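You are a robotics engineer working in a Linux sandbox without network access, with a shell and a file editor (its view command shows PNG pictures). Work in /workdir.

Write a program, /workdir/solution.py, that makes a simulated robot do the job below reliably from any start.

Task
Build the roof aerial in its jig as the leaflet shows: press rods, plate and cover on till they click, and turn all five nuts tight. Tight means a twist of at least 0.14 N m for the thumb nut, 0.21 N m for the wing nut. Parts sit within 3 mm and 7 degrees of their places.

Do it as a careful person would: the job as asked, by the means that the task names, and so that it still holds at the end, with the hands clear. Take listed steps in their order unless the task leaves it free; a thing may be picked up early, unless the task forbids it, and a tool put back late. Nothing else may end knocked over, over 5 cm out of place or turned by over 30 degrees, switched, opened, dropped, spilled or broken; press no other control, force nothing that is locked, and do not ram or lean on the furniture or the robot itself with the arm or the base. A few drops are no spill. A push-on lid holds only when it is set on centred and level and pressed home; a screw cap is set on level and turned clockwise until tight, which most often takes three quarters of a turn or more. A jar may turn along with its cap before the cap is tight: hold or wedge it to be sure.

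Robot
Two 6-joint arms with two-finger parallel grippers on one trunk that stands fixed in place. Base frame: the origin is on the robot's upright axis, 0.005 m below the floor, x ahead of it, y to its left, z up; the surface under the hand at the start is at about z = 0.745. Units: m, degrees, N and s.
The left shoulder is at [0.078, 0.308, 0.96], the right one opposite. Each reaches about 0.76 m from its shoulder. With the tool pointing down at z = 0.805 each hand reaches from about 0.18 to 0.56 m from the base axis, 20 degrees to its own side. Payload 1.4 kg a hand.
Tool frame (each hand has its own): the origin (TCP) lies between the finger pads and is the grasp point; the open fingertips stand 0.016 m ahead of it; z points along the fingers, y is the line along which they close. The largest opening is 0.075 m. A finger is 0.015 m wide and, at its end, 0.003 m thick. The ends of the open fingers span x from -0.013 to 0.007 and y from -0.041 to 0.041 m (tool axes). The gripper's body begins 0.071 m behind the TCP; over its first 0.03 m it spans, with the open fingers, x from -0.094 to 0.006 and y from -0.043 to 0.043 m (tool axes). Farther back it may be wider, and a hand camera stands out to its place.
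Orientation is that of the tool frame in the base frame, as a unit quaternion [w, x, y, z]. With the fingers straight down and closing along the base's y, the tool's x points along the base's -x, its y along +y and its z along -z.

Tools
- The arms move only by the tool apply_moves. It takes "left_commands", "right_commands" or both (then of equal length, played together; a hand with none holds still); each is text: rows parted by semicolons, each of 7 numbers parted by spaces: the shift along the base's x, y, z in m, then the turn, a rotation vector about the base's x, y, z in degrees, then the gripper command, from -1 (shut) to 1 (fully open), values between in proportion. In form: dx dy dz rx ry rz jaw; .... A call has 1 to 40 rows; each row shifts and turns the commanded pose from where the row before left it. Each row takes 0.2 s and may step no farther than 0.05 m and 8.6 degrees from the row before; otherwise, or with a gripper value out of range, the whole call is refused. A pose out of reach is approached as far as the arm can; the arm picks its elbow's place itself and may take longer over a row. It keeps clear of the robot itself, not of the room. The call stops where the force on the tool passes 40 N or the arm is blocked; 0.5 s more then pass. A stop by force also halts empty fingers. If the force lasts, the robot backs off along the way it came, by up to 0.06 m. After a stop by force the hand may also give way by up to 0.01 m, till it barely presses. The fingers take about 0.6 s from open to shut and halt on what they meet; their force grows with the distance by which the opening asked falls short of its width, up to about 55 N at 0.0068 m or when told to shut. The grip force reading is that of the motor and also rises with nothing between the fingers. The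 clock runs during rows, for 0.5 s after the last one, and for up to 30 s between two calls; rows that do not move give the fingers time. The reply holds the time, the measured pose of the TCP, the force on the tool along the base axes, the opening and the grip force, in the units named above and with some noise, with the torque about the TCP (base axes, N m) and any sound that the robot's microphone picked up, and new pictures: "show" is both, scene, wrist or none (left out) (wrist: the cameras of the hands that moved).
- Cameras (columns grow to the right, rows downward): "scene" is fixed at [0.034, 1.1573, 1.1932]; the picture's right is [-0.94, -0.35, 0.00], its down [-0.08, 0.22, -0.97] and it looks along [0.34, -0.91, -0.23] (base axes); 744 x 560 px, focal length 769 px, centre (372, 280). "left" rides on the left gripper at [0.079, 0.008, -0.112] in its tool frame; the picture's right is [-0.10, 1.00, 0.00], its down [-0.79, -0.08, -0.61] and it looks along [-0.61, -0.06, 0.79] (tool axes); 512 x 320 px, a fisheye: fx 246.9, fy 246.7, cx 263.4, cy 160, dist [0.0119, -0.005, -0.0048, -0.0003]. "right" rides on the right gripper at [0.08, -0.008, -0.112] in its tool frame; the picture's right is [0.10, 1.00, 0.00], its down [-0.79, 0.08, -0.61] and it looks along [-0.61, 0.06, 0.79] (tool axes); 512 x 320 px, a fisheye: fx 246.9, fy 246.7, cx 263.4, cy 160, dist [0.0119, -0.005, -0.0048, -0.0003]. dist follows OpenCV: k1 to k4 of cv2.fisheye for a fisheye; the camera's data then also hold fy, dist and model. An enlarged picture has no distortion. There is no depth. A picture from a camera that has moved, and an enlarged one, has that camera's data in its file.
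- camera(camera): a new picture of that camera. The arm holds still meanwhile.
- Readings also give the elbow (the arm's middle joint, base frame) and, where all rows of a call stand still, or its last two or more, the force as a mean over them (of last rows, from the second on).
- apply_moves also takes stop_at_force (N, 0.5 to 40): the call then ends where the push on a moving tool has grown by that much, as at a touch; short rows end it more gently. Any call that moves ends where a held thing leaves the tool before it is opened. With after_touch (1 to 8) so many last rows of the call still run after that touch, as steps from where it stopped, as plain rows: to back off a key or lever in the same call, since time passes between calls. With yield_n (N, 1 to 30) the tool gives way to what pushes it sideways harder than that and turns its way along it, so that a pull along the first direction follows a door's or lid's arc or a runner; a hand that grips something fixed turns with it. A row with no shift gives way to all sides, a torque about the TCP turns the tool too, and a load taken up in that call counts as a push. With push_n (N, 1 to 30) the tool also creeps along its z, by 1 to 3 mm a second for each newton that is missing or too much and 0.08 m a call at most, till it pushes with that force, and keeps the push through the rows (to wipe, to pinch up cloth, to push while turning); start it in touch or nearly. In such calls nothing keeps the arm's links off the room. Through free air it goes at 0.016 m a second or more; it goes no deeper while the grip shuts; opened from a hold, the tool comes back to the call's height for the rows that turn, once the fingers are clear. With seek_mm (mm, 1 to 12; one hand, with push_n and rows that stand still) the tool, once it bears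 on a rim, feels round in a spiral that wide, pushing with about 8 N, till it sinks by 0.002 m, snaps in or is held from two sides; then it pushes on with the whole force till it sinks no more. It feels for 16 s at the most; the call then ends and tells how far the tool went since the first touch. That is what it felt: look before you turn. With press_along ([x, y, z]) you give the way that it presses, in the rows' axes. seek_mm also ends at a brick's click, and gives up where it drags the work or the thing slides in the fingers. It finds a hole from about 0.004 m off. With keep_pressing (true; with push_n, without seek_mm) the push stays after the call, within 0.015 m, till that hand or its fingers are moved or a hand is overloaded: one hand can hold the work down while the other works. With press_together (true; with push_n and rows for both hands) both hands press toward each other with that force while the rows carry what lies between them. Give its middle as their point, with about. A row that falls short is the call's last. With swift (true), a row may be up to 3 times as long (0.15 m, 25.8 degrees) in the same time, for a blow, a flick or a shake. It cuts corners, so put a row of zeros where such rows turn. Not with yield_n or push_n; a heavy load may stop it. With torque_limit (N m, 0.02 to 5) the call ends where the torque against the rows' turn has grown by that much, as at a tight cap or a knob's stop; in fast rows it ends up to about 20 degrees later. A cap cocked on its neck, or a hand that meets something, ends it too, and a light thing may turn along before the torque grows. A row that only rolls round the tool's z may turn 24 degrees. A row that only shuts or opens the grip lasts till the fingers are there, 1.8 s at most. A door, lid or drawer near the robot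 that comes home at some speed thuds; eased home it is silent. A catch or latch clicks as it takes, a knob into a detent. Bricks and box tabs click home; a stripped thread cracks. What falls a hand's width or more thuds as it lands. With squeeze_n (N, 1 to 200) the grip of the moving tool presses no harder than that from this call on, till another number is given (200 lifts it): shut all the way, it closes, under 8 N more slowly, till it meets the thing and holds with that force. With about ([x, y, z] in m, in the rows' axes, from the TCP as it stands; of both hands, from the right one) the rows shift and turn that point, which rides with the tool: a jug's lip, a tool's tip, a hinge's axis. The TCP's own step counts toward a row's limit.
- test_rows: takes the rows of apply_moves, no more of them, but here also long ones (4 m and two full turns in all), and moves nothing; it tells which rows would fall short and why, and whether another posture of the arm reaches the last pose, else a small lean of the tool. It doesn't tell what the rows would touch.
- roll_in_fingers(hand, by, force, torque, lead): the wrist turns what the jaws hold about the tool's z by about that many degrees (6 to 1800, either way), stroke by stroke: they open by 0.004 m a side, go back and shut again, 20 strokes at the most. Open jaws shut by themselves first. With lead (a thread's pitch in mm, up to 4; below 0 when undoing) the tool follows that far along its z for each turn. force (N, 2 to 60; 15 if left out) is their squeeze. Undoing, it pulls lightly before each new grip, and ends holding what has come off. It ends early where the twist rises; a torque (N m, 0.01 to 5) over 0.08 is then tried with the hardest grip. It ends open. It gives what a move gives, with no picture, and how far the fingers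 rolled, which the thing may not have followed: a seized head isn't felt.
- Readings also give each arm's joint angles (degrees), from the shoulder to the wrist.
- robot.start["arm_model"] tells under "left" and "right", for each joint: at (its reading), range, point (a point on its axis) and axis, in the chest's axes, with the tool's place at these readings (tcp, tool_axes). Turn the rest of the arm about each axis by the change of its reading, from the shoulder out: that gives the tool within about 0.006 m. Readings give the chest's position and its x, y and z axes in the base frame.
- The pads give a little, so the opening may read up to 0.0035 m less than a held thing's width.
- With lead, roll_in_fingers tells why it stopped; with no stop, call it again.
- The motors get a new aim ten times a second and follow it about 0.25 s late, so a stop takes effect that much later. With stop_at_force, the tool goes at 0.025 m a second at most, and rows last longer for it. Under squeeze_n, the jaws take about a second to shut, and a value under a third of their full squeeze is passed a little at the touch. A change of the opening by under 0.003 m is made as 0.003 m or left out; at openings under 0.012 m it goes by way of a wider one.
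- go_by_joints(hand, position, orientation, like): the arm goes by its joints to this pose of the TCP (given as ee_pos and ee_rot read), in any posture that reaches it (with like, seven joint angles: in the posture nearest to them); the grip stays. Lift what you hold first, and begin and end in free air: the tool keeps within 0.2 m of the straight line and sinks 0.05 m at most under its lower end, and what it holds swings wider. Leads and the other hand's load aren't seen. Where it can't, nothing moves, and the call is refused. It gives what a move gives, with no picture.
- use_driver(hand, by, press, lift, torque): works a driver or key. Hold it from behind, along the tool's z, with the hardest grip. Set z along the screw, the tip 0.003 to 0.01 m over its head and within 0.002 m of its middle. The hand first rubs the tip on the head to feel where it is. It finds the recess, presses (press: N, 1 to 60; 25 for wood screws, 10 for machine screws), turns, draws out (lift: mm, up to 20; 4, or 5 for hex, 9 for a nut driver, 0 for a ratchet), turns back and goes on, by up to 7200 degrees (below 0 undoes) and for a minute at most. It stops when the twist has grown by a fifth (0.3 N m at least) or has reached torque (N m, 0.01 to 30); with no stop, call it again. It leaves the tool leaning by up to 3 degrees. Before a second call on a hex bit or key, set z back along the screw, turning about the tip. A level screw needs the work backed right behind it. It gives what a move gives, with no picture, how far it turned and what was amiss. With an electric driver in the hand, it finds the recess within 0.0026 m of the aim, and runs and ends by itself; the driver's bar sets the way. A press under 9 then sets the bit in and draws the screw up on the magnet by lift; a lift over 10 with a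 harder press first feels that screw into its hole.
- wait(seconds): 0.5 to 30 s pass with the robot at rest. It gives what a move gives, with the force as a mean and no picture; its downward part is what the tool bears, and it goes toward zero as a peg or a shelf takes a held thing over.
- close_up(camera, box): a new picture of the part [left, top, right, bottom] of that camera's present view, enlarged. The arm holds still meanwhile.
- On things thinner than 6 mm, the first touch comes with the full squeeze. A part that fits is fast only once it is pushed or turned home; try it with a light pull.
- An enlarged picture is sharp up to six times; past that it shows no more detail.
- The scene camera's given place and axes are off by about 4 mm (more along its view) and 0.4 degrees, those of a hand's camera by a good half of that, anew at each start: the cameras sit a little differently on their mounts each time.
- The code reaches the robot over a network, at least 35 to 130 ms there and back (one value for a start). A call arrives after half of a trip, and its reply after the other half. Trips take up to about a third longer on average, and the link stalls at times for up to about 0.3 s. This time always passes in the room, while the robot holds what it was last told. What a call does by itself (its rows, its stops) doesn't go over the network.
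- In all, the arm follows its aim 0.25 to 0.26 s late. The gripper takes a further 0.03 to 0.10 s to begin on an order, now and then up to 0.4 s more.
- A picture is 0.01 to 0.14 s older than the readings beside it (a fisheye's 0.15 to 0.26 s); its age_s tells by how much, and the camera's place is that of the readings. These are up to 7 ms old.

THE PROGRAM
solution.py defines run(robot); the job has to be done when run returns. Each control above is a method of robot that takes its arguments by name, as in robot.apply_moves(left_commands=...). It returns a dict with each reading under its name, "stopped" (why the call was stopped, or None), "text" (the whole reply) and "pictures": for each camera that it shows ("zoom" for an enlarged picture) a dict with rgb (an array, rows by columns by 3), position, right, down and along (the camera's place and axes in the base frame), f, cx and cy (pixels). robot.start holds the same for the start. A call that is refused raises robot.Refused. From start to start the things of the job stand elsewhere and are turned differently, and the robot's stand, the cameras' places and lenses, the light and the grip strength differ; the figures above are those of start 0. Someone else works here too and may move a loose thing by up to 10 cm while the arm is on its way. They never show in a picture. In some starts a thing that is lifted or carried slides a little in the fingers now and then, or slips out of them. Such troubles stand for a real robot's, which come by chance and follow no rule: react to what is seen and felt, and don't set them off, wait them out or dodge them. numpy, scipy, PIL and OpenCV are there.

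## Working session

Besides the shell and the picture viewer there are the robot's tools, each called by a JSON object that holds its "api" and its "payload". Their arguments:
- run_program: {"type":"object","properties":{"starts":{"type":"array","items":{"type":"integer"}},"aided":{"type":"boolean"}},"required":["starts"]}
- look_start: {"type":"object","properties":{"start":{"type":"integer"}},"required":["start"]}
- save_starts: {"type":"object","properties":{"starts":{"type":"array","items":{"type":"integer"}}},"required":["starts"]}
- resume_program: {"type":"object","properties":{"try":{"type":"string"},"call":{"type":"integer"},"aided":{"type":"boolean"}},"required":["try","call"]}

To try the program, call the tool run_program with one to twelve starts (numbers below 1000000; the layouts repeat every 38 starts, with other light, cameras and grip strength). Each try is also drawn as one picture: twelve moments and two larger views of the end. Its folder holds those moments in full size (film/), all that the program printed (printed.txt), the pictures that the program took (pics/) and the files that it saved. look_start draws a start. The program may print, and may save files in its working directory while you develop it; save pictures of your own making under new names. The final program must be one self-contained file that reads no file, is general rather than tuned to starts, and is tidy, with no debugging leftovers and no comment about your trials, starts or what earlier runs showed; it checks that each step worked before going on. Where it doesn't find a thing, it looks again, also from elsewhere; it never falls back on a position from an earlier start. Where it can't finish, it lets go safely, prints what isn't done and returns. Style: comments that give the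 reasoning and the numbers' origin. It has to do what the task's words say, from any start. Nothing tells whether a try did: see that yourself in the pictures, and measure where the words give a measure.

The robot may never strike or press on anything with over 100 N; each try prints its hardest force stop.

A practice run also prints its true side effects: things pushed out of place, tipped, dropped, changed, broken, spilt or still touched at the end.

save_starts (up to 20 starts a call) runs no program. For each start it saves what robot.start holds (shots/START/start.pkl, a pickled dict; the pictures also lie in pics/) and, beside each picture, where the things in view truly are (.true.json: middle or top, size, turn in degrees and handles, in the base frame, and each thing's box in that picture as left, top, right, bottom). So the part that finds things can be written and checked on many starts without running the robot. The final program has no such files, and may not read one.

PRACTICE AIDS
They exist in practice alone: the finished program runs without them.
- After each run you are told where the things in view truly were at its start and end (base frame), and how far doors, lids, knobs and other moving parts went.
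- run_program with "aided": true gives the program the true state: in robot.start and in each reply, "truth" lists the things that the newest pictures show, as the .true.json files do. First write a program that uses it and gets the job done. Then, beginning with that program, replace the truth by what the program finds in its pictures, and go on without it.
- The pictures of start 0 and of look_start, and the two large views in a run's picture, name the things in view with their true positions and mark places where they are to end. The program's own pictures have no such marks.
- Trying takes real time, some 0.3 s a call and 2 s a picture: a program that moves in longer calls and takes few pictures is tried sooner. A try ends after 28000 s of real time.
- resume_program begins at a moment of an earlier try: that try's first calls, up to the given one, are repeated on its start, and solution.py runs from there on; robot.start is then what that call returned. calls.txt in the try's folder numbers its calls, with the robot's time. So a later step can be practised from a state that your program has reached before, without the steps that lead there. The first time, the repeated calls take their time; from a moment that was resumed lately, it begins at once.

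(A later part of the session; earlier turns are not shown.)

```bash
cd /workdir/dev; cat src/50_arm.py src/55_kinds.py
```

```text
# ----------------------------------------------------------------------------
# The arms
# ----------------------------------------------------------------------------

# Each joint's place on the link before it and its axis, from robot.start["arm_model"].
LINKS = [((0, 0, 0), Z), ((20, 0, 0), Y), ((0, 0, 264), Y),
         ((-60, 0, 245), Y), ((0, 0, 74), -X), ((0, 0, 0), -Z)]
WRIST_TO_TCP = np.array([44, 0, 166.3])
# The joints' ranges less a little; the elbow is straight at 13.8 degrees.
LOWEST = np.array([-140, -85, 17, -87, -87, -117])
HIGHEST = np.array([140, 115, 160, 87, 87, 117])
# N m for each degree by which a joint is kept from its aim, from pressing on the mat.
STIFFNESS = np.array([80, 80, 80, 10, 10, 10]) * RAD
# The play by which a link trails its motor, and the links' masses (link, kg, place);
# both from fitting the camera's true poses to the readings.
BACKLASH = np.array([0.155, 0.05, 0.05, 0.05, 0.05, 0.05])
MASSES = [(1, 1.3, (0, 0, 130)), (2, 0.9, (-50, 0, 120)), (3, 0.45, (0, 0, 55)),
          (4, 0.36, (0, 0, 0)), (5, 0.7, (0, 0, 70))]
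# A joint's miss that isn't worth a move, as each move comes with noise of its own.
NEAR_ENOUGH = np.array([0.04, 0.04, 0.04, 0.1, 0.12, 0.2])
# What that fit leaves unexplained at the tool.
SLACK = about(0.4, 0.08)

WIDEST = 75
FINGERTIP = 16


def finger_piece(*sections):
    return Solid([(x, y, z) for z, back, thick in sections for x in (back, 6.5) for y in (0, thick)])


# The finger on the tool's +y side when shut: a blade that grows to a wide root.
FINGER = Shape([finger_piece((16, -5, 2.4), (0, -18, 5), (-12, -29, 7)),
                finger_piece((-12, -29, 7), (-42, -61, 16.5), (-55, -75, 20.5), (-68, -75, 20.5)),
                finger_piece((-42, -61, 16.5), (-53, -94.5, 20), (-68, -94.5, 20))], spacing=8)
# The gripper's body, the wrist, the camera's stalk and the camera.
PALM = Shape([box((-94.5, 6.5), 43, (-88, -63)), tube((-44, 0, -88), (-44, 0, -195), 31),
              box((-20, 80), 13, (-129, -115)), box((71, 105), 22, (-139, -105))], spacing=8)


def links(q):
    """The poses of the six links and of the tool, from the shoulder."""
    poses = [np.eye(4)]
    for (place, axis), a in zip(LINKS, q):
        poses.append(poses[-1] @ shift(*place) @ turn(axis * a))
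    return poses[1:] + [poses[-1] @ shift(*WRIST_TO_TCP)]


def jacobian(q):
    """The tool's nudge, in its own axes, for one degree of each joint."""
    *poses, tool = links(q)
    return np.array([carry(inv(tool) @ T)[:, 3:] @ axis for T, (_, axis) in zip(poses, LINKS)]).T


def gravity(q):
    """The torque (N m) that the arm's weight puts on each joint."""
    poses = np.array(links(q)[:6])
    axes = np.einsum("nij,nj->ni", poses[:, :3, :3], [axis for _, axis in LINKS])
    torque = np.zeros(6)
    for k, kg, place in MASSES:
        lever = (at(poses[k], place) - poses[:, :3, 3]) / 1000
        torque[:k + 1] += 9.8 * kg * (lever[:, 0] * axes[:, 1] - lever[:, 1] * axes[:, 0])[:k + 1]
    return torque


def joint_angles(T):
    """The angles for one or many tool poses; out of reach, the elbow comes out straight."""
    R = T[..., :3, :3]
    wrist = T[..., :3, 3] - R @ WRIST_TO_TCP
    q0 = np.arctan2(wrist[..., 1], wrist[..., 0])
    c, s = np.cos(q0)[..., None], np.sin(q0)[..., None]
    out, side = c * R[..., 0, :] + s * R[..., 1, :], c * R[..., 1, :] - s * R[..., 0, :]
    q4 = np.arcsin(side[..., 2].clip(-1, 1))
    q5 = np.arctan2(-side[..., 0], side[..., 1])
    pitch = (np.arctan2(out[..., 2], R[..., 2, 2]) + 1) % (2 * np.pi) - 1
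    r = np.hypot(wrist[..., 0], wrist[..., 1]) - 20 - 74 * np.sin(pitch)
    z = wrist[..., 2] - 74 * np.cos(pitch)
    upper, fore = 264, np.hypot(245, 60)
    bend = np.arccos(((r * r + z * z - upper ** 2 - fore ** 2) / (2 * upper * fore)).clip(-1, 1))
    q1 = np.arctan2(r, z) - np.arctan2(fore * np.sin(bend), upper + fore * np.cos(bend))
    q2 = bend + np.arctan2(60, 245)
    return np.stack([q0, q1, q2, pitch - q1 - q2, q4, q5], -1) / RAD


def rotation_of(columns):
    u, _, vt = np.linalg.svd(np.array(columns).T)
    T = np.eye(4)
    T[:3, :3] = u @ vt
    return T


def eased(count):
    """Fractions of a way, closer together at both ends so that the soft arm doesn't swing."""
    steps = np.minimum(np.minimum(np.arange(count) + 1, count - np.arange(count) - 0.3), 2)
    return np.cumsum(steps) / steps.sum()


class Arm:
    """One arm: where its tool truly is, and moves to true poses in the world."""

    def __init__(self, robot, side, belief, jig):
        self.robot, self.side, self.jig = robot, side, jig
        self.sign = s = 1 if side == "left" else -1
        self.shoulder = shift(60, 300 * s, 960)
        # The camera's given pose on the tool, to more digits than the data sheet has.
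        place = (80.44, 8.36, -111.5) if s > 0 else (78.65, -8.27, -112.97)
        self.given_mount = shift(*place) @ rotation_of(
            [(-0.0975 * s, 0.9952, 0), (-0.7871, -0.0771 * s, -0.612), (-0.6091, -0.0597 * s, 0.7909)])
        # The readings are off by how the arm is bolted on, by each joint's zero and
        # by how far its gears give under load (degrees for each N m).
        self.root = Unknown(belief, self.shoulder, about(4, 0.7))
        self.zero = Unknown(belief, np.zeros(6), [0.8, 0.8, 0.8, 2.5, 2.5, 2.5])
        self.give = Unknown(belief, np.array([0, 0.06, 0.06, 0.65, 0.65, 0]), [0, 0.03, 0.03, 0.3, 0.3, 0])
        self.mount = Unknown(belief, self.given_mount, about(2, 0.3))
        self.slack = Unknown(belief, np.eye(4), SLACK)
        self.aside = np.array([35 * s, 0, 88, 80, 0, 0])  # a posture out of the other arm's way
        self.mat = TEAL
        self.held = None
        self.heard = []
        self.opening = WIDEST
        self.play = np.zeros(6)  # how far each link trails its motor
        self.trim = np.zeros((2, 6))  # what has been learnt of each joint's droop and friction
        self.motors = None
        self.read(robot.start)
        self.goal = self.q
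        self.aim = self.shoulder @ links(self.q)[-1]
        self.adrift = False

    def read(self, reply):
        w, x, y, z = reply[self.side + "_ee_rot"]
        T = shift(*np.multiply(reply[self.side + "_ee_pos"], 1000))
        T[:3, :3] = Rotation.from_quat([x, y, z, w]).as_matrix()
        self.motors = joint_angles(inv(self.shoulder) @ T)
        self.gap = reply[self.side + "_finger_gap"] * 1000
        self.reply = reply

    @property
    def q(self):
        return self.motors - self.play

    def sag(self, q):
        return self.zero.value + self.give.value * gravity(q)

    def stand(self):
        return inv(self.jig.value) @ self.root.value

    def tool(self):
        true = self.q + self.sag(self.q)
        by_joint = self.zero.J + gravity(self.q)[:, None] * self.give.J
        reach = Estimate(links(true)[-1], jacobian(true) @ by_joint)
        return self.jig.estimate().inverse() @ self.root.estimate() @ reach @ self.slack.estimate()

    def camera(self):
        return self.tool() @ self.mount.estimate()

    def pose(self, q=None):
        q = self.q if q is None else q
        return self.stand() @ links(q + self.sag(q))[-1] @ self.slack.value

    def rough_angles(self, T):
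        return joint_angles(inv(self.stand()) @ T) - self.zero.value

    def angles(self, T):
        true = joint_angles(inv(self.stand()) @ T @ inv(self.slack.value))
        return true - self.sag(true - self.zero.value)

    def send(self, aims, **options):
        """Plays one row for each set of joint angles; tells whether all of them ran."""
        rows = []
        for q in aims:
            T = self.aim if q is None else self.shoulder @ links(q.clip(LOWEST, HIGHEST))[-1]
            step, spin = (T[:3, 3] - self.aim[:3, 3]) / 1000, rotvec(T @ inv(self.aim))
            parts = int(max(norm(step) / 0.049, norm(spin) / 8.5)) + 1
            row = [*step / parts, *spin / parts, 2 * self.opening / WIDEST - 1]
            rows += [" ".join(f"{v:.6f}" for v in row)] * parts
            self.aim = T
        for first in range(0, len(rows), 40):
            commands = {self.side + "_commands": ";".join(rows[first:first + 40])}
            if not self.take(self.robot.apply_moves(**commands, **options)):
                return False
        return True

    def take(self, reply):
        before = links(self.q)[-1]
        self.read(reply)
        moved = as_six(inv(before) @ links(self.q)[-1])
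        self.slack.fade(0.98 * np.exp(-norm(moved[:3]) / 150 - norm(moved[3:]) / 40), SLACK)
        self.heard += re.findall(r"\w+", "".join(re.findall(r"heard:(.*)", reply["text"])))
        if reply["stopped"] or "out of reach" in reply["text"]:
            # The commanded pose is now known only roughly.
            self.goal, self.aim, self.adrift = self.q, self.shoulder @ links(self.q)[-1], True
            return False
        return True

    def follow(self, goals, load=None, touching=False, **options):
        """Goes through joint angles, aiming ahead by what friction holds back.

        load is a force and torque (N, N m, tool axes) for each goal, to bear on whatever is touched.
        """
        aims, q, motors, play = [], self.q, self.motors, self.play
        for k, goal in enumerate(goals):
            # A joint that is near enough gets an aim in the middle of its dead band, and so rests.
            way = np.sign(goal - q) * (abs(goal - q) > NEAR_ENOUGH)
            if k:
                motors, play = q + play, play
            q = np.where(way, goal, q)
            # The dead bands, from the readings at rest; they grow with the load.
            band = np.array([0.25, 0.27, 0.27, 0.33, 0.37, 0.45]) + 0.065 * abs(gravity(goal)) + self.trim[1]
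            lead = np.where(way, BACKLASH * way, play)
            aims.append(q + lead + band * way + self.trim[0])
            if k < len(goals) - 1:
                play = lead
            if load is not None:
                aims[-1] += (load[k] / about(1000 * RAD, 1)) @ jacobian(goal) * (1 / STIFFNESS + self.give.value)
        self.goal = goals[-1]
        first = self.motors  #dev
        done = self.send(aims, **options)
        self.play = (play + self.motors - motors).clip(-BACKLASH, BACKLASH)
        DEV.log.append((self.side, len(goals), first, aims[-1], self.motors, q + lead, way, band, self.trim.copy(), touching or load is not None))  #dev
        if done and not touching and load is None:
            miss = (q + lead - self.motors).clip(-1, 1) * abs(way)
            self.trim += [0.25 * miss, 0.04 * miss * way]
        return done

    def glide(self, *poses, pace=12, **options):
        """Goes in straight lines through poses, by about pace mm a row."""
        goals, start = [], self.pose()
        for T in poses:
            way = as_six(inv(start) @ T)
            count = max(norm(way[:3]) / pace, norm(way[3:]) / 7)
            goals += [self.angles(start @ nudge(way * t)) for t in eased(int(count * 1.3) + 1)]
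            start = T
        return self.follow(goals, **options)

    def swing(self, *stops):
        """Goes quickly through free air, by way of joint angles."""
        goals, start = [], self.q
        for stop in stops:
            way = jacobian((start + stop) / 2) @ (stop - start)
            count = max(norm(way[:3]) / 42, norm(way[3:]) / 7.8)
            goals += [start + (stop - start) * t for t in eased(int(count + 2.2))]
            start = stop
        return self.follow(goals)

    def settle(self, T, sideways, upright, points=(Z * FINGERTIP,), tries=6):
        """Closes in on a pose till these points of the tool miss it by no more than so many mm."""
        for _ in range(tries):
            miss = at(self.pose(), points) - at(T, points)
            if norm(miss[:, :2], axis=1).max() < sideways and abs(miss[:, 2].mean()) < upright:
                break
            self.glide(T)
        DEV.say("   settle", _, (at(self.pose(), points) - at(T, points)).ravel())  #dev

    def regain(self):
        """Sets the commanded pose outright after a call that was cut short; in free air only."""
        if self.adrift:
            x, y, z, w = Rotation.from_matrix(self.aim[:3, :3]).as_quat()
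            try:
                self.adrift = not self.take(self.robot.go_by_joints(
                    hand=self.side, position=list(self.aim[:3, 3] / 1000), orientation=[w, x, y, z],
                    like=self.reply[self.side + "_joint angles"]))
            except self.robot.Refused:
                pass

    def jaws(self, opening, **options):
        self.opening = float(np.clip(opening, 0, WIDEST))
        self.send([None], **options)

    def snap(self, frame=None):
        """A picture from the hand camera, enlarged to a frame if one is given."""
        if frame is None:
            data = self.robot.camera(camera=self.side)["pictures"][self.side]
        else:
            data = self.robot.close_up(camera=self.side, box=[int(v) for v in frame])["pictures"]["zoom"]
        # The camera's data hold the tool's reading to one more digit than a move's reply.
        given = shift(*np.multiply(data["position"], 1000)) @ rotation_of(
            [data["right"], data["down"], data["along"]])
        self.motors = joint_angles(inv(self.shoulder) @ given @ inv(self.given_mount))
        return Picture(data)

    def hides(self, points, margin=2.5):
        """Which points, in the camera's axes, lie behind the gripper."""
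        points, eye = at(self.mount.value, points), self.mount.value[:3, 3]
        hidden = PALM.hides(points, eye, margin, 1)
        for s in SIDES:
            mirror, apart = np.array([1, s, 1]), Y * self.gap / 2
            hidden |= FINGER.hides(points * mirror - apart, eye * mirror - apart, margin)
        return hidden


# ----------------------------------------------------------------------------
# The kinds of part: how each can lie, and how it can be gripped
# ----------------------------------------------------------------------------

# The parts' colours, as their chroma less the mat's.
RED, YELLOW, BLUE, GREY = (-1.25, -0.05), (-0.5, -0.7), (-0.12, 0.45), None


def has_colour(tint, colour):
    return (unit(tint) @ unit(np.array(colour)) > 0.9) & (norm(tint, axis=-1) > 0.55 * norm(colour))


Grip = namedtuple("Grip", "T width cost fits")


def pinches(centre, across, depths, width, rolls=(0,), pitches=range(-180, 180, 10), cost=0.0, fits=35):
    """Grips that close along across, the fingertips some depth beyond centre.

    They are pitched about the closing line and rolled out of it. Those within
    fits degrees of upright may also put the part in its place.
    """
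    centre, across = np.array(centre, float), unit(np.array(across, float))
    side = unit(np.cross(Z, across)) if abs(across[2]) < 0.999 else Y
    for s, depth, roll, pitch in itertools.product(SIDES, depths, rolls, pitches):
        T = shift(*centre) @ rotation_of([s * side, s * across, np.cross(side, across)])
        T = T @ turn(Y * (180 + pitch)) @ turn(X * roll) @ shift(0, 0, depth - FINGERTIP)
        awkward = cost + abs(roll) / 30 + 0.3 * depths.index(depth)
        yield Grip(T, width, awkward, angle(T[:3, 2], -Z) < fits)


class Kind:
    """rests are the turns from upright in which it can lie; order is its symmetry about z.

    Set down leaning about topple by up to that vector's length, it still comes to stand.
    """

    def __init__(self, name, shape, colour, order, grips, rests=(), topple=None, propped=False):
        self.name, self.shape, self.colour, self.order, self.propped = name, shape, colour, order, propped
        self.is_rod = name.endswith("rod")
        self.rests = [self.grounded(turn(r)) for r in [0 * Z, *rests]]
        # Those that look different, each with its symmetry about the vertical.
        self.postures = [(rest, order if abs(rest[2, 2]) > 0.99 else 1)
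                         for rest in {rest[2, 2].round(2): rest for rest in self.rests}.values()]
        self.leanings = [] if topple is None else [self.grounded(turn(topple * s)) for s in SIDES]
        self.grips = [g for g in map(self.closed, itertools.chain(*grips)) if g]

    def grounded(self, T):
        return shift(0, 0, -at(T, self.shape.corners)[:, 2].min()) @ T

    def closed(self, grip):
        """The grip centred on what lies between the blades, unless more than was meant does."""
        points = at(inv(grip.T), self.shape.cloud)
        between = points[FINGER.distance(points * [1, 0, 1] + Y) < 0, 1]
        between = between[abs(between) < grip.width / 2 + 16]
        if len(between) and abs(np.ptp(between) - grip.width) < 3.5 and PALM.distance(points).min() > 5:
            return grip._replace(T=grip.T @ shift(0, (between.min() + between.max()) / 2, 0),
                                 width=np.ptp(between))

    def alike(self, T):
        return [T @ turn(Z * a) for a in range(0, 360, 360 // self.order)]


def level(degrees):
    return np.array([np.cos(degrees * RAD), np.sin(degrees * RAD), 0])


def rod_kind(name, half, colour):
    grips = [pinches((0, 0, 20), X, (5.5, 4), 16),
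             pinches((0, 0, 6), Y, (3.5, 1.5), 27.6, cost=0.2, fits=0)]
    for y, a in itertools.product((-26, 26, 17 - half, half - 17), range(0, 360, 10)):
        grips.append(pinches((0, y, 19.5), level(a)[[0, 2, 1]], (4.5,), 8, cost=abs(y) / 100, fits=0,
                             pitches=np.arange(-45, 46, 15) + 180 * (a >= 180)))
    return Kind(name, rod_shape(half), colour, 2, grips, [Y * 90, Y * -90, Y * 180], Y * 12)


def make_kinds():
    rolls = (0, -8, 8, -16, 16, -24, 24)
    kinds = [
        rod_kind("short rod", 60, RED), rod_kind("medium rod", 68, YELLOW), rod_kind("long rod", 76, BLUE),
        Kind("plate", plate_shape(), GREY, 2, [pinches((0, 0, 17), X, (4, 2), 50)]),
        Kind("dipole", dipole_shape(), GREY, 1,
             [pinches((x, y * s, 6.5), X, (6,), width) for s in SIDES for x, y, width in ((23, 24, 7), (0, 56, 53.5))],
             propped=True),
        Kind("balun", balun_shape(), GREY, 2,
             [pinches((0, 0, 9), X, (4.5,), 16), pinches((0, 0, 9), Y, (4.5, 2), 11.4)], propped=True),
        Kind("thumb nut", thumb_nut_shape(), YELLOW, 24,
             [pinches((0, 0, 11.5), level(a), (4.5,), 22.4) for a in range(0, 180, 30)]),
        Kind("cover", cover_shape(), GREY, 2, [pinches((0, 0, 20), X, (8,), 50, rolls[:5])]),
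        Kind("reflector", reflector_shape(), GREY, 1,
             [pinches((-22.3, 0, 95), X, (10,), 12), pinches((4, 0, 13.4), Y, (4,), 27.8)], propped=True),
        Kind("washer", washer_shape(), GREY, 24,
             [pinches((0, 0, 2), level(a), (3, 1.2), 23.2) for a in range(0, 180, 30)], propped=True),
        Kind("wing nut", wing_nut_shape(), GREY, 2,
             [pinches((0, 0, 14), X, (4, 2), 32.6), pinches((0, 0, 6), Y, (3.5,), 13.4)],
             [X * 88, X * -88], X * 20),
        Kind("saddle", saddle_shape(), GREY, 2,
             [pinches((x, 0, 8), Y, (5, 2), 24, rolls) for x in (-16, 16)]),
        Kind("strap", strap_shape(), YELLOW, 2,
             [pinches((x, 0, z), Y, (7, 5), 24, rolls) for x, z in ((0, 12), (-18, 2), (18, 2))],
             propped=True),
    ]
    return {kind.name: kind for kind in kinds}
```

```bash
cd /workdir/dev; cat src/60_sight.py src/65_bench.py
```

```text
# ----------------------------------------------------------------------------
# Fitting a shape's edges to a picture
# ----------------------------------------------------------------------------

class Fit:
    """A shape's pose T in a camera's axes, moved till its edges meet the picture's.

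    spread is the covariance of the first guess. in_sight tells which points (camera
    axes) nothing hides. score is the share of the visible edges that were found.
    """

    def __init__(self, picture, shape, T, spread, in_sight):
        self.picture, self.shape, self.in_sight = picture, shape, in_sight
        self.guess, self.T, self.spread = T, T, spread
        self.stiffness = np.linalg.inv(spread)
        self.score = self.length = 0.0

    def edges(self, border=3, rough=False):
        points, tangents, weights = self.shape.outline(inv(self.T)[:3, 3])
        keep = np.flatnonzero(self.picture.shows(at(self.T, points), border))
        if not rough:
            keep = keep[self.in_sight(at(self.T, points[keep]))]
        self.length, self.share = weights[keep].sum(), weights[keep].sum() / weights.sum()
        return points[keep], tangents[keep], weights[keep]

    def strain(self):
        away = as_six(inv(self.guess) @ self.T)
        return away @ self.stiffness @ away

    def shifted(self, count=1, rough=False):
        """Copies slid to where the edges match best within the spread, the best first."""
        points, tangents, weights = self.edges(-20, rough)
        if self.length < 8:
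            return []
        uv, normals, _ = self.picture.trace(self.T, points, tangents)
        middle = np.average(points, 0, weights)
        _, ways, slopes = self.picture.trace(self.T, np.array([middle] * 2), self.T[:2, :3])
        slope = np.linalg.solve(ways, slopes)
        scatter = slope @ self.spread @ slope.T
        far = min(3 * np.sqrt(np.linalg.eigvalsh(scatter)[1]) + 4, 200)
        size = np.sqrt(np.var(uv, 0).sum())
        step = 2 if size < 30 and far < 70 else 4 if size < 90 or far < 50 else 8
        reach = int(far / step) + 1
        scores = self.picture.shift_scores(uv, normals, weights / (self.length + 5), step, reach)
        moves = (np.indices(scores.shape)[::-1].transpose(1, 2, 0) - reach) * step
        scores = scores - 0.005 * ((moves @ np.linalg.inv(scatter + 4 * np.eye(2))) * moves).sum(2)
        peaks = np.argwhere(scores >= cv2.dilate(scores, np.ones((5, 5))))
        copies = []
        for peak in sorted(map(tuple, peaks), key=lambda p: -scores[p])[:count]:
            other = copy.copy(self)
            other.T = self.T @ nudge(self.spread @ slope.T @ np.linalg.solve(scatter, moves[peak]))
            other.score, other.blur = scores[peak], step
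            copies.append(other)
        return copies

    def refine(self):
        blur = 1.5 * self.blur
        while True:
            points, tangents, weights = self.edges()
            if self.length < 8:
                self.score = 0.0
                return self
            uv, normals, slopes = self.picture.trace(self.T, points, tangents)
            offsets, clear = self.picture.edges_near(uv, normals, int(3 * blur + 2))
            away, step = as_six(inv(self.guess) @ self.T), np.zeros(6)
            for _ in range(6):
                # Each sample is drawn to the edges near it, the more the clearer and nearer.
                misses = offsets - (slopes @ step)[:, None]
                pull = clear * np.exp(-0.5 * (misses / blur) ** 2)
                total = pull.sum(1) + 1e-9
                found = weights * total / (total + 0.15)
                # Errors along an edge go together, so 10 mm of it count as one reading.
                trust = found / blur ** 2 / 10
                self.information = slopes.T @ (slopes * trust[:, None])
                self.pull = slopes.T @ (trust * (pull * misses).sum(1) / total)
                step += np.linalg.solve(self.information + self.stiffness,
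                                        self.pull - self.stiffness @ (away + step))
            self.T = self.T @ nudge(step)
            self.score = found.sum() / (self.length + 5)
            if blur < 1.3:
                return self
            blur = max(blur * 0.6, 1.2)

    def best(self):
        """The best fit from several starts, also turned about the least known axis."""
        variances, axes = np.linalg.eigh(self.spread[3:, 3:])
        sigma = np.sqrt(variances[2])
        way = self.spread[:, 3:] @ axes[:, 2] / variances[2]
        # A step of turn moves the shape's rim by about ten pixels.
        radius = min(self.shape.radius * self.picture.f[0] / norm(self.T[:3, 3]), 300)
        step = 10 / radius / RAD
        count = min(round(2.5 * sigma / step), 6)
        starts = []
        for k in range(-count, count + 1):
            self.T = self.guess @ nudge(way * k * step)
            starts += self.shifted(2)
        starts.sort(key=lambda fit: 0.004 * fit.strain() - fit.score)
        fits = [fit.refine() for fit in starts[:3]]
        return max(fits, key=lambda fit: fit.score - 0.004 * fit.strain(), default=self)

    def reading(self):
        """The pose by the picture alone, and its covariance."""
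        noise = np.linalg.inv(self.information + np.diag(about(50, 50) ** -2.0))
        T = self.T @ nudge((noise @ self.pull).clip(-3, 3))
        # The models are true to 0.1 mm or so, which tells most on a small thing's distance.
        eye = inv(self.T)[:3, 3] - self.shape.middle
        depth = eye * 0.1 / min(self.shape.radius, 60)
        noise += covariance(about(0.1, 0.15 / min(self.shape.radius, 60) / RAD))
        noise[:3, :3] += np.outer(depth, depth)
        return T, noise


# ----------------------------------------------------------------------------
# The bench: what is where, measuring it, and moving about without touching it
# ----------------------------------------------------------------------------

# The leaflet on its stand behind the jig, the window sill above it, and the wall.
BACKDROP = Shape([Solid([(x, y, z) for x, z in ((192, 0), (316, 265), (400, 0)) for y in (-198, 228)]),
                  box((330, 400), 600, (235, 290)), box((400, 450), 600, (0, 600))], spacing=50)
# The robot's platform and shoulders, in its base frame.
TRUNK = Shape([box((-200, 160), 440, (780, 860))]
              + [tube((60, 300 * s, 860), (60, 300 * s, 1020), 62) for s in SIDES], spacing=50)

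# How a loose thing may differ from its last known pose, and a held one from its last hold.
STRAY = [3, 3, 0.2, 0.3, 0.3, 4]
SLIP = [2, 0.7, 2, 2, 5, 2]


class GiveUp(Exception):
    """A step can't be done."""


class Thing:
    def __init__(self, kind, belief):
        self.kind, self.shape = kind, kind.shape
        self.place = Unknown(belief, np.eye(4), about(0, 0))  # in its holder's axes, or the world's
        self.holder = None
        self.known = self.fitted = False

    def pose(self):
        return self.holder.pose() @ self.place.value if self.holder else self.place.value

    def middle(self):
        return at(self.pose(), self.shape.middle)

    def level_spread(self, spread):
        """A covariance for its pose, from deviations along and about the world's axes."""
        return covariance(spread, inv(self.pose()) @ shift(*self.middle()))


class Bench:
    def __init__(self, robot):
        self.robot = robot
        self.belief = Belief(12 + len(STEPS))
        # The jig in the base frame: somewhere on the table ahead, within the arms' reach.
        self.stand = Unknown(self.belief, shift(430, 0, 750), [90, 110, 12, 0.1, 0.1, 12])
        self.arms = [Arm(robot, side, self.belief, self.stand) for side in ("left", "right")]
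        self.fisheye = Lens(robot.start["pictures"]["left"])
        self.kinds = make_kinds()
        self.jig = Thing(Kind("jig", jig_shape(), None, 1, []), self.belief)
        self.jig.known = self.jig.fitted = True
        self.parts = [Thing(self.kinds[step.kind], self.belief) for step in STEPS]
        self.rests = np.empty((0, 3))  # the blocks on which thin parts lay

    def standing(self, but=None):
        return [t for t in [self.jig, *self.parts] if t.known and not t.holder and t is not but]

    def cloud(self, but=None):
        return np.concatenate([at(t.pose(), t.shape.cloud) for t in self.standing(but)])

    # --- measuring

    def seen_by(self, arm, thing):
        """The thing's pose in the axes of the arm's camera."""
        camera = arm.mount.estimate() if thing.holder else arm.camera()
        return camera.inverse() @ thing.place.estimate()

    def sight_test(self, arm, but=None, margin=0.3):
        """A function that tells which points, in the camera's axes, nothing hides."""
        camera = arm.pose() @ arm.mount.value
        others = [t for t in self.standing() + [arm.held] if t and t is not but]
        others = [(t.shape, inv(t.pose()) @ camera) for t in others]

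        def in_sight(points):
            clear = ~arm.hides(points, 2.2 + margin / 2)
            rays = unit(points)
            for shape, T in others:
                near = norm(np.cross(rays, at(inv(T), shape.middle)), axis=1) < shape.radius + 2 * margin
                near = np.flatnonzero(near & clear)
                if len(near):
                    clear[near] = ~shape.hides(at(T, points[near] - rays[near]), T[:3, 3], margin)
            return clear

        return in_sight

    def close_up(self, arm, points, margin=8):
        """A picture that takes in these points of the world and a margin (mm) round them."""
        points = at(inv(arm.pose() @ arm.mount.value), points)
        uv = self.fisheye.pixels(points)
        size = np.ptp(uv, axis=0).max() + 2 * margin * self.fisheye.f[0] / norm(points, axis=1).mean()
        # A frame of 86 pixels is enlarged six times, past which it shows no more.
        half = np.clip(size, 86, 230) // 2
        middle = np.clip((uv.min(0) + uv.max(0)) // 2, half, self.fisheye.size - half)
        return arm.snap([*(middle - half), *(middle + half)])

    def measure(self, arm, picture, thing, least=0.4):
        """Fits a thing to a picture and takes the result in; tells whether it was there."""
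        def predict():
            return self.seen_by(arm, thing)

        if thing.holder:
            doubt = covariance(SLIP, inv(thing.place.value) @ shift(0, 0, 10))
        else:
            doubt = thing.level_spread(about(0.7, 0.1) if thing is self.jig else STRAY)
        guess = predict()
        fit = Fit(picture, thing.shape, guess.T, self.belief.spread(guess) + doubt,
                  self.sight_test(arm, thing)).best()
        if fit.score >= least:
            T, noise = fit.reading()
            if thing is self.jig:
                # So slim a thing doesn't show how it is rolled about its length.
                noise = noise + covariance([0, 0, 0, 0, 5, 0], shift(0, 0, BOOM_TOP))
            surprise = self.belief.surprise(guess, T, noise)  #dev
            for share in (0.01, 0.1, 1):
                if self.belief.surprise(guess, T, noise) > 4.5:
                    if thing is self.jig:
                        arm.slack.loosen(covariance(about(5, 1)) * share)
                    else:
                        thing.place.loosen(doubt * share)
            self.belief.update(predict, T, noise)
        DEV.fit(self, arm, thing, fit, guess, locals().get("surprise"))  #dev
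        return fit.score >= least

    def look(self, arm, thing, margin=8):
        picture = self.close_up(arm, at(thing.pose(), thing.shape.corners), margin)
        return self.measure(arm, picture, thing)

    # --- keeping clear

    def reach_cost(self, arm, T):
        """For tool poses: near 0 in the middle of the joints' ranges, infinite at their ends."""
        q = arm.rough_angles(T)
        # The elbow keeps well bent: near straight, a millimetre moves it by degrees.
        room = np.minimum(q - LOWEST, HIGHEST - q) - [5, 5, 17, 2.5, 2.5, 2.5]
        return np.where(room.min(-1) > 0, 0.4 * np.exp(-abs(room) / 8).sum(-1), np.inf)

    def clearance(self, T, gap, cloud, floor=0.0):
        """How far the hand at pose T keeps from the points and the floor.

        Its pose is known to a degree or two, so less counts the farther from the fingertips.
        """
        tip = Z * FINGERTIP
        hand = hand_points(gap)
        room = (at(T, hand)[:, 2] - floor - 0.03 * (FINGERTIP - hand[:, 2])).min()
        points = at(inv(T), cloud)
        points = points[(abs(points - [0, 0, -90]) < [130, 80, 130]).all(1)]
        for shape, p in ((FINGER, np.c_[points[:, 0], abs(points[:, 1]) - gap / 2, points[:, 2]]),
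                         (PALM, points[points[:, 2] < -35])):
            if len(p):
                room = min(room, (shape.distance(p) - 0.03 * abs(p - tip)[:, 2]).min())
        return room

    def elbow_room(self, arm, T, q):
        """How far the arm keeps from the backdrop and its hand from the robot itself."""
        hand = at(T, hand_points(arm.gap))
        poses = [arm.stand() @ link for link in links(q)]
        motor = at(poses[3], [[-45, 0, 74]])
        upper = at(inv(poses[1]), hand)
        upper[:, 2] -= upper[:, 2].clip(0, 264)
        return min(BACKDROP.distance(hand).min() - 4, BACKDROP.distance(motor).min() - 55, motor[0, 2] - 50,
                   TRUNK.distance(at(self.stand.value, hand)).min() - 16, norm(upper, axis=1).min() - 55)

    def way_is_clear(self, arm, stops, cloud):
        """Whether the arm can swing through these joint angles; it may start and end close to things."""
        ends = [at(arm.pose(q), PALM.corners[::4]) for q in (stops[0], stops[-1])]
        for a, b in zip(stops, stops[1:]):
            count = int(abs(b - a) @ [8, 8, 5, 4, 3, 2] / 25) + 2
            for t in np.arange(1, count + 1) / count:
                q = a + (b - a) * t
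                T = arm.pose(q)
                gone = min(norm(at(T, PALM.corners[::4]) - end, axis=1).mean() for end in ends)
                need = min(22, 0.35 * gone - 3)
                if (self.clearance(T, arm.opening if not arm.held else arm.gap, cloud) < need
                        or self.elbow_room(arm, T, q) < need / 2 - 6):
                    return False
                if arm.held:
                    P, shape = T @ arm.held.place.value, arm.held.shape
                    near = cloud[norm(cloud - at(P, shape.middle), axis=1) < shape.radius + need]
                    if min(at(P, shape.corners)[:, 2].min(),
                           shape.distance(at(inv(P), near)).min(initial=99)) < need:
                        return False
        return True

    def travel(self, arm, T):
        """Takes the tool to a pose over everything that stands between."""
        for other in self.arms:
            if other is not arm:
                self.park(other)
        self.swing(arm, arm.angles(T).clip(LOWEST, HIGHEST))

    def park(self, arm):
        if abs(arm.goal - arm.aside).max() > 5:
            self.swing(arm, arm.aside)

    def swing(self, arm, end):
        def raised(q, height):
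            T = arm.pose(q)
            inward = (arm.stand() - T)[:3, 3] * [1, 1, 0]
            lift = Z + unit(inward) * np.clip((norm(inward) - 330) / 500, -0.3, 0.5)
            return arm.angles(shift(*lift * max(height - T[2, 3], 0)) @ T).clip(LOWEST + [3, 3, 17, 3, 3, 3],
                                                                                HIGHEST - 3)

        cloud = self.cloud()[::2]
        for _ in range(3):
            arm.regain()
            start = arm.goal
            ways = [[end]]
            for height in (100, 130, 160, 200, 250, 300):
                a, b = raised(start, height), raised(end, height)
                ways += [[raised((start + end) / 2, height), end], [a, b, end],
                         [a, raised((a + b) / 2, height + 20), b, end]]
            way = next((w for w in ways if self.way_is_clear(arm, [start, *w], cloud)), None)
            DEV.say("swing", arm.side, way and [w is way for w in ways].index(True))  #dev
            if way is None:
                raise GiveUp("no clear way for the arm")
            if arm.swing(*[q for q, last in zip(way, [start, *way]) if abs(q - last).max() > 0.01]):
                return
        raise GiveUp("the arm is stopped on its way")


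@functools.lru_cache(64)
def hand_points(gap):
    finger = FINGER.corners + Y * gap / 2
    return np.concatenate([finger, finger * [1, -1, 1], PALM.corners])
```

```bash
cd /workdir/dev; cat src/70_plan.py src/75_survey.py
```

```text
# ----------------------------------------------------------------------------
# Choosing arms and grips. A part that lies on its side or too far off is first
# set down on the mat, once or twice, till one grip suits both it and its seat.
# ----------------------------------------------------------------------------

STANDOFF = 38  # mm short of a grip, from where the camera sees the part past the fingers
Move = namedtuple("Move", "arm grip target final")


class Planner:
    def __init__(self, bench, thing, seats=()):
        self.bench, self.thing, self.seats = bench, thing, list(seats)
        self.cloud = bench.cloud(but=thing)
        self.grips = list(thing.kind.grips)
        if thing.holder:
            T = inv(thing.place.value)
            self.grips.append(Grip(T, thing.holder.gap + 1, 0, angle(T[:3, 2], -Z) < 40))

    def opening(self, arm, P, grip):
        """How wide to open round the part at pose P, and a cost for how tight it is there."""
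        bench, T = self.bench, P @ grip.T
        corners = at(P, self.thing.shape.corners)
        # Past the mat's edge a part lies lower, and so may the fingers.
        floor = min(0, at(P, self.thing.shape.middle)[2] - 8) if corners[:, 2].min() < -2 else 0
        cloud = self.cloud[norm(self.cloud - T[:3, 3], axis=1) < 230]
        back = T @ shift(0, 0, -STANDOFF)
        if all(bench.elbow_room(arm, W, arm.rough_angles(W)) > 0 for W in (T, back)):
            shut = bench.clearance(T, grip.width, cloud, floor)
            if shut > 0 and bench.clearance(back, grip.width + 14, cloud, floor) > 3:
                for side, cost in ((7, 0), (4.5, 0.15), (3, 0.5)):
                    room = min(shut, bench.clearance(T, grip.width + 2 * side, cloud, floor))
                    if room > (0 if side == 3 else min(shut - 0.3, 1.5)):
                        return grip.width + 2 * side, cost + 0.5 * np.exp(-room / 1.5)
        return grip.width + 6, np.inf

    def costs(self, poses, allowed=True):
        """By pose of the part, arm and grip: how awkward it is for the arm alone."""
        grips = np.array([g.T for g in self.grips])
        own = np.array([g.cost for g in self.grips])
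        table = np.full((len(poses), 2, len(grips)), np.inf, np.float32)
        hands = np.array([at(g.T, hand_points(round(g.width) + 5)) for g in self.grips])
        above = {}
        for row, P in zip(table, poses):
            key = tuple(P[2].round(3))
            if key not in above:
                floor = min(0, at(P, self.thing.shape.corners)[:, 2].min())
                above[key] = np.flatnonzero(((hands @ P[2, :3]).min(1) + P[2, 3] > floor) & allowed)
            T = P @ grips[above[key]]
            lean = np.arccos(-T[:, 2, 2].clip(-1, 1)) / RAD
            for cells, arm in zip(row, self.bench.arms):
                cells[above[key]] = (0.5 + own[above[key]] / 2 + (lean / 55) ** 2 + lean / 200
                                     + np.maximum(self.bench.reach_cost(arm, T),
                                                  self.bench.reach_cost(arm, shift(0, 0, STANDOFF) @ T)))
        return table.reshape(len(poses), -1)

    def spots(self):
        """Poses in which the part may be let go on the mat, and for each the one it then takes."""
        bench, kind = self.bench, self.thing.kind
        taken = KDTree(np.r_[self.cloud, bench.rests][:, :2])

        def free(points):
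            return np.minimum(taken.query(points[:, :2])[0], (MAT - abs(points[:, :2])).min(1) + 10)

        grid = np.array([(x, y, 0.0) for x in range(-150, 151, 10) for y in range(-430, 431, 10)])
        spots = []
        for arm in bench.arms:
            reach = norm((grid - arm.stand()[:3, 3])[:, :2], axis=1)
            merit = free(grid).clip(None, 70) - 0.15 * (abs(reach - 370) - 50).clip(0)
            for _ in range(5):
                spots.append(grid[merit.argmax()])
                merit[norm(grid - spots[-1], axis=1) < 70] = -np.inf
        poses, becomes = [], []
        for spot, yaw in itertools.product(np.unique(spots, axis=0), range(0, 360, 30)):
            for k, rest in enumerate(kind.rests):
                ground = shift(*spot) @ turn(Z * yaw) @ shift(*-at(rest, kind.shape.middle) * [1, 1, 0])
                if free(at(ground @ rest, kind.shape.cloud[::5])).min() > 16:
                    for lying in [rest] + kind.leanings * (k == 0):
                        becomes.append(len(poses) if lying is rest else becomes[-1])
                        poses.append(ground @ lying)
        return poses, becomes

    def route(self, spots=(), becomes=()):
        """The cost and the first move of the cheapest way to a seat.

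        Nearness to other things is slow to check, so that is done only along the way
        that looks cheapest, till one stands up to it.
        """
        thing, count = self.thing, len(self.grips)
        poses = [thing.pose(), *self.seats, *spots]
        first = 1 + len(self.seats)
        table = np.vstack([self.costs(poses[:1]), self.costs(self.seats, np.array([g.fits for g in self.grips]))]
                          + ([self.costs(spots)] if spots else []))
        becomes = np.r_[np.arange(first), np.array(becomes, int) + first]
        table[becomes != np.arange(len(poses))] += 0.25
        checked = np.zeros(table.shape, bool)
        if thing.holder:
            table[0], checked[0] = np.inf, True
            table[0, (self.bench.arms.index(thing.holder) + 1) * count - 1] = 0
        useful = np.flatnonzero(np.isfinite(table[1:]).any(0))
        if not len(useful):
            return np.inf, None
        table, checked = table[:, useful], checked[:, useful]

        def hold(column):
            side, index = divmod(useful[column], count)
            return self.bench.arms[side], self.grips[index]

        for _ in range(2000):
            # togo[k]: the cost from each pose to a seat in at most k moves.
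            togo, held = [np.where((np.arange(len(poses)) < first) & (np.arange(len(poses)) > 0), 0, np.inf)], []
            for _ in range(4 if spots else 1):
                open_rows = np.isfinite(togo[-1][becomes])
                held.append((table[open_rows] + togo[-1][becomes][open_rows, None].astype(np.float32)).min(0))
                togo.append(np.minimum(togo[-1], (table + held[-1]).min(1)))
                cost, togo[-1][0] = togo[-1][0], np.inf
            if not np.isfinite(cost):
                break
            row, cells = 0, []
            for after, carrying in zip(togo[-2::-1], held[::-1]):
                columns = np.argsort(table[row] + carrying)[:4]
                cells += [(row, c) for c in columns[::-1]]
                row = (table[:, columns[0]] + after[becomes]).argmin()
                cells.append((row, columns[0]))
                if row < first:
                    break
                row = becomes[row]
            if all(checked[cell] for cell in cells):
                row, column = cells[min(4, len(useful))]
                return cost, Move(*hold(column), poses[row], row < first)
            for row, column in cells:
                if not checked[row, column] and np.isfinite(table[row, column]):
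                    arm, grip = hold(column)
                    table[row, column] += self.opening(arm, poses[row], grip)[1]
                checked[row, column] = True
        return np.inf, None

    def next_move(self):
        cost, move = self.route()
        # Two moves cost about 3 at the least.
        if cost > 3.5:
            cost, move = self.route(*self.spots())
        DEV.plan(self, cost, move)  #dev
        return move


# ----------------------------------------------------------------------------
# Finding the jig and the parts
# ----------------------------------------------------------------------------

# Places on the mat to look at, in rounds: the later ones see round the boom's other side.
LOOKOUTS = [[(x * s, y) for y, s in ((130, 1), (390, -1), (-110, 1), (-370, -1)) for x in (-115, 0, 115)],
            [(x, y) for y in (450, 260, 60, -60, -240, -420) for x in (-150, -50, 50, 170)]]
# True fits find two thirds or more of their edges; a wrong shape finds little over half.
CONVINCING = 0.62


class Surveyor(Bench):
    def wide_view(self, arm):
        """A whole picture. It also gives the mat's colour, against which all others are judged."""
        picture = arm.snap()
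        chroma = picture.chroma[::3, ::3].reshape(-1, 2)
        for _ in range(4):
            near = chroma[norm(chroma - arm.mat, axis=1) < 0.2]
            if len(near) > 200:
                arm.mat = np.median(near, 0)
        return picture

    def find_fingers(self, arm):
        """Measures how the camera sits on the hand, from the open fingers against the mat."""
        def predict():
            return arm.mount.estimate().inverse()

        for s in SIDES:
            shape = Shape([Solid((piece.points + Y * WIDEST / 2) * [1, s, 1]) for piece in FINGER.solids[:2]])
            picture = self.close_up(arm, [at(arm.pose(), [0, s * WIDEST / 2, 0])])
            fit = Fit(picture, shape, predict().T, self.belief.spread(predict()),
                      lambda points: points[:, 2] > 0).best()
            DEV.show(fit, "fingers")  #dev
            if fit.score > 0.4:
                T, noise = fit.reading()
                self.belief.update(predict, T, noise + covariance(about(0.1, 2), shift(0, s * WIDEST / 2, 10)))
            DEV.say("fingers", arm.side, fit.score, as_six(inv(arm.given_mount) @ arm.mount.value))  #dev

    def rough_jig(self, arm, picture):
        """The jig's pose that best explains which pixels show mat, and the share that it explains."""
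        pixels = np.mgrid[0:picture.size[0]:5, 0:picture.size[1]:5].reshape(2, -1).T
        rays = picture.rays(pixels)
        free = picture.shows(rays) & ~arm.hides(rays * 400, 5)
        rays, (u, v) = rays[free], pixels[free].T
        teal = norm(picture.chroma[v, u] - arm.mat, axis=1) < OFF_MAT
        guess = self.seen_by(arm, self.jig)
        root = np.linalg.cholesky(self.belief.spread(guess))

        def agreement(draw):
            camera = inv(guess.T @ nudge(root @ draw))
            ways = rays @ camera[:3, :3].T
            (x, y, _), (bx, by, _) = ((camera[:3, 3] + ways * (z - camera[2, 3]) / ways[:, 2:].clip(None, -0.01)).T
                                      for z in (0, BOOM_TOP - 5))
            # The mat's outline, less the leaflet and the boom.
            mat = (abs(x - 86) < 264) & (abs(y - 5) < 477) & ((x < 196) | (abs(y - 12) > 216))
            return np.mean(teal == (mat & ((abs(bx) > 11) | (abs(by - 5) > 298))))

        # Draws poses at random, then again and again round the best tenth of them.
        random = np.random.default_rng(0)
        draws = random.normal(size=(3000, 6))
        for _ in range(20):
            best = np.array(sorted(draws, key=lambda d: 0.0005 * d @ d - agreement(d))[:50])
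            draws = random.multivariate_normal(best.mean(0), 1.4 * np.cov(best.T), 500)
        return guess.T @ nudge(root @ best.mean(0)), agreement(best[0]) * (teal.mean() > 0.2)

    def sight_jig(self, arm, near, reach=150):
        """Measures the stretch of the jig nearest to a point."""
        y = np.clip(near[1], reach - 300, 300 - reach)
        picture = self.close_up(arm, [(0, y - reach, BOOM_TOP), (0, y + reach, BOOM_TOP)])
        return self.measure(arm, picture, self.jig)

    def find_jig(self):
        for arm in self.arms:
            arm.swing(arm.aside)
        for arm in self.arms:
            # Postures with the hand high over the table's middle, then its sides.
            for heading in (-30, -5, -50):
                arm.swing(np.array([heading * arm.sign, 14, 78, 84, 0, -heading * arm.sign]))
                picture = self.wide_view(arm)
                T, share = self.rough_jig(arm, picture)
                fit = Fit(picture, self.jig.shape, T, covariance([7, 11, 8, 2, 3, 1]),
                          self.sight_test(arm, self.jig)).best()
                DEV.show(fit, "roughjig")  #dev
                DEV.say("rough jig", arm.side, share, fit.score, as_six(inv(T) @ fit.T))  #dev
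                if share > 0.8 and fit.score > 0.45:
                    self.belief.update(lambda: self.seen_by(arm, self.jig), fit.T,
                                       covariance([2, 2, 3, 1, 6, 0.5], shift(0, 0, BOOM_TOP)))
                    if self.sight_jig(arm, Y * 150 * arm.sign):
                        break
            else:
                raise GiveUp("the jig isn't to be seen")
            self.find_fingers(arm)
            arm.swing(arm.aside)

    def aim_camera(self, point, distance, arms=None):
        """Takes the handier arm's camera to see a point from above; returns that arm, if any."""
        options = []
        for arm, lean, side, twist in itertools.product(arms or self.arms, range(-10, 41, 5), (0, -15, 15), (0, 0.5, 1)):
            # The middle of what the fingers leave in view lies 17 degrees off the tool's axis.
            T = (shift(*point) @ turn(Z * twist * bearing(point - arm.stand()[:3, 3])) @ turn(X * side)
                 @ turn(Y * (180 - lean)) @ shift(*-arm.given_mount[:3, 3] - at(turn(Y * -17), Z * distance)))
            cost = self.reach_cost(arm, T) + (abs(lean + 5) + abs(side) + 10 * twist) / 100
            options.append((cost - 0.3 * (point[1] * arm.sign > 0), arm, T))
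        cloud = self.cloud()
        for cost, arm, T in sorted(options, key=lambda option: option[0]):
            if (np.isfinite(cost) and self.elbow_room(arm, T, arm.rough_angles(T)) > 15
                    and self.clearance(T, WIDEST, cloud) > 25):
                arm.opening = WIDEST
                self.travel(arm, T)
                return arm

    def blobs(self, arm, picture, near):
        """Points on whatever stands out from the mat and is no known thing, each with its blob's radius."""
        pitch = 2.5
        ground = np.mgrid[-195:260:pitch, -480:540:pitch, 8:9][..., 0].transpose(1, 2, 0)
        seen = at(inv(arm.pose() @ arm.mount.value), ground)
        clear = picture.shows(seen) & (norm((ground - near)[..., :2], axis=2) < 270)
        clear[clear] = self.sight_test(arm, margin=4)(seen[clear]) & (BACKDROP.distance(ground[clear]) > 14)
        tint = sample(picture.chroma, picture.pixels(seen)) - arm.mat

        def thick(mask, cells):
            return cv2.morphologyEx(np.uint8(mask), cv2.MORPH_OPEN, np.ones((cells, cells), np.uint8)) > 0

        def pieces(mask):
            count, labels, stats, _ = cv2.connectedComponentsWithStats(np.uint8(mask & clear))
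            for k in sorted(range(1, count), key=lambda k: -stats[k, 4]):
                if stats[k, 4] * pitch ** 2 > 45:
                    (x, y), radius = cv2.minEnclosingCircle(np.float32(ground[labels == k][:, :2]))
                    yield np.array([x, y, 8]), radius, labels == k

        # A rod's clip also shows by its colour where the rod has rolled off the mat.
        for colour in (RED, YELLOW, BLUE):
            for middle, _, _ in pieces(thick(has_colour(tint, colour), 3)):
                yield middle, 0
        other = (ground[..., 0] > -MAT[0]) & (abs(ground[..., 1]) < MAT[1]) & (norm(tint, axis=2) > OFF_MAT)
        DEV.masks(sample(picture.rgb, picture.pixels(seen)), [(0, has_colour(tint, c)) for c in (RED, YELLOW, BLUE)] + [(0, other)], clear)  #dev
        for middle, radius, mask in pieces(other):
            for core, _, _ in pieces(thick(mask, 7)):
                yield core, radius
            yield middle, radius

    def recognise(self, arm, picture, kind, middle, scatter, but=None, anyhow=False):
        """The best fit, if any, of a kind of part near a point, however it is turned and whichever way up.

        Unless anyhow, it lies flat on the mat or, if it is a thin one, on blocks.
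        """
        camera = arm.pose() @ arm.mount.value
        in_sight = self.sight_test(arm, but)
        height, *doubt = (3, 8, 12, 12) if anyhow else (6, 5, 1.5, 1.5) if kind.propped else (0, 0.3, 1, 1)
        step = np.clip(6 / kind.shape.radius / RAD, 4, 15)
        blind = self.belief.spread(arm.camera().inverse())
        starts = []
        for rest, order in kind.postures:
            centre = at(rest, kind.shape.middle)
            sight = middle - camera[:3, 3]
            place = camera[:3, 3] + sight * (min(centre[2], 20) + height - camera[2, 3]) / sight[2]
            for yaw in np.arange(0, 360 / order, step):
                P = shift(*place[:2], height) @ turn(Z * yaw) @ shift(*-centre[:2]) @ rest
                spread = covariance([scatter, scatter, *doubt, step], inv(rest) @ shift(*centre))
                fit = Fit(picture, kind.shape, inv(camera) @ P, spread + covariance(blind, inv(P)), in_sight)
                fit.kind, fit.place, fit.doubt = kind, P, spread
                starts += fit.shifted(rough=True)
        fits = [fit.refine() for fit in sorted(starts, key=lambda fit: -fit.score)[:3 * len(kind.postures) + 1]]
        for fit in fits:
            fit.score *= min(1, fit.share / 0.6) * self.colour_match(arm, fit)
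        return sorted(fits, key=lambda fit: -fit.score)[:1]

    def colour_match(self, arm, fit):
        """1 if no mat shows through the fitted shape and its main body has no other kind's colour."""
        def tints(points):
            points = at(fit.T, points)
            points = np.r_[points[:1], points[fit.picture.shows(points) & fit.in_sight(points)]]
            return sample(fit.picture.chroma, fit.picture.pixels(points[None]))[0] - arm.mat

        solid = np.mean(norm(tints(fit.shape.cloud), axis=1) > OFF_MAT * 0.7)
        body = tints(fit.shape.solids[0].surface(2))
        shares = {colour: has_colour(body, colour).mean() for colour in (RED, YELLOW, BLUE)}
        # Glare whitens brass and plastic alike, so only a wrong colour counts against a fit.
        wrong = max(share for colour, share in shares.items() if colour != fit.kind.colour)
        fit.note = int(solid * 100), int(wrong * 100)  #dev
        return min(1, solid / 0.55) * min(1, 1.2 - 0.5 * wrong)

    def adopt(self, arm, thing, fit):
        thing.known, thing.holder = True, None
        thing.place.reset(fit.place, fit.doubt)
        self.belief.update(lambda: self.seen_by(arm, thing), *fit.reading())

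    def missing(self):
        return {t.kind: t for t in self.parts if not t.known}

    def inspect(self, arm, near, anyhow=False):
        """Tries the missing parts on each blob round a point."""
        wide, tried = self.wide_view(arm), []
        while self.missing():
            for middle, radius in self.blobs(arm, wide, near):
                if norm((middle - near)[:2]) > 190 or any(
                        norm(middle - before) < 8 and (size or not radius) for before, size in tried):
                    continue
                tried.append((middle, radius))
                kinds = [k for k in self.kinds.values() if (k.shape.radius < 2.2 * radius + 12 if radius else k.is_rod)]
                if not set(kinds) & set(self.missing()):
                    continue
                picture = self.close_up(arm, [middle], min(max(k.shape.radius for k in kinds), 1.3 * radius or 80) + 12)
                loose = anyhow or middle[1] > MAT[1]
                # Of the shapes that fit, the one that explains the most edge is taken. Kinds that
                # aren't missing join in, so that one of them isn't mistaken for another.
                fits = []
                for kind in sorted(kinds, key=lambda k: k not in self.missing()):
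                    if kind in self.missing() or any(f.score > CONVINCING for f in fits):
                        fits += self.recognise(arm, picture, kind, middle, 4 + kind.shape.radius / 8, anyhow=loose)
                fit = max(fits, key=lambda f: (f.score - 0.55) * f.length, default=None)
                DEV.blob(middle, radius, None, fits, fit)  #dev
                if fit and fit.score > CONVINCING and fit.kind in self.missing():
                    self.adopt(arm, self.missing()[fit.kind], fit)
                    break
            else:
                return

    def search(self, near=None):
        """Looks for the missing parts: first round a point, then all over the mat."""
        rounds = [[np.array([x, y, 0.0]) for x, y in points] for points in LOOKOUTS]
        if near is not None:
            rounds = [[near * [1, 1, 0]]] * 2 + [sorted(points, key=lambda p: norm(p - near)) for points in rounds]
        for k, points in enumerate(rounds):
            for point in points:
                arm = self.missing() and self.aim_camera(point, 280 if k % 2 else 320)
                if arm:
                    self.sight_jig(arm, point)
                    self.inspect(arm, point, anyhow=k % 2)
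        return not self.missing()
```

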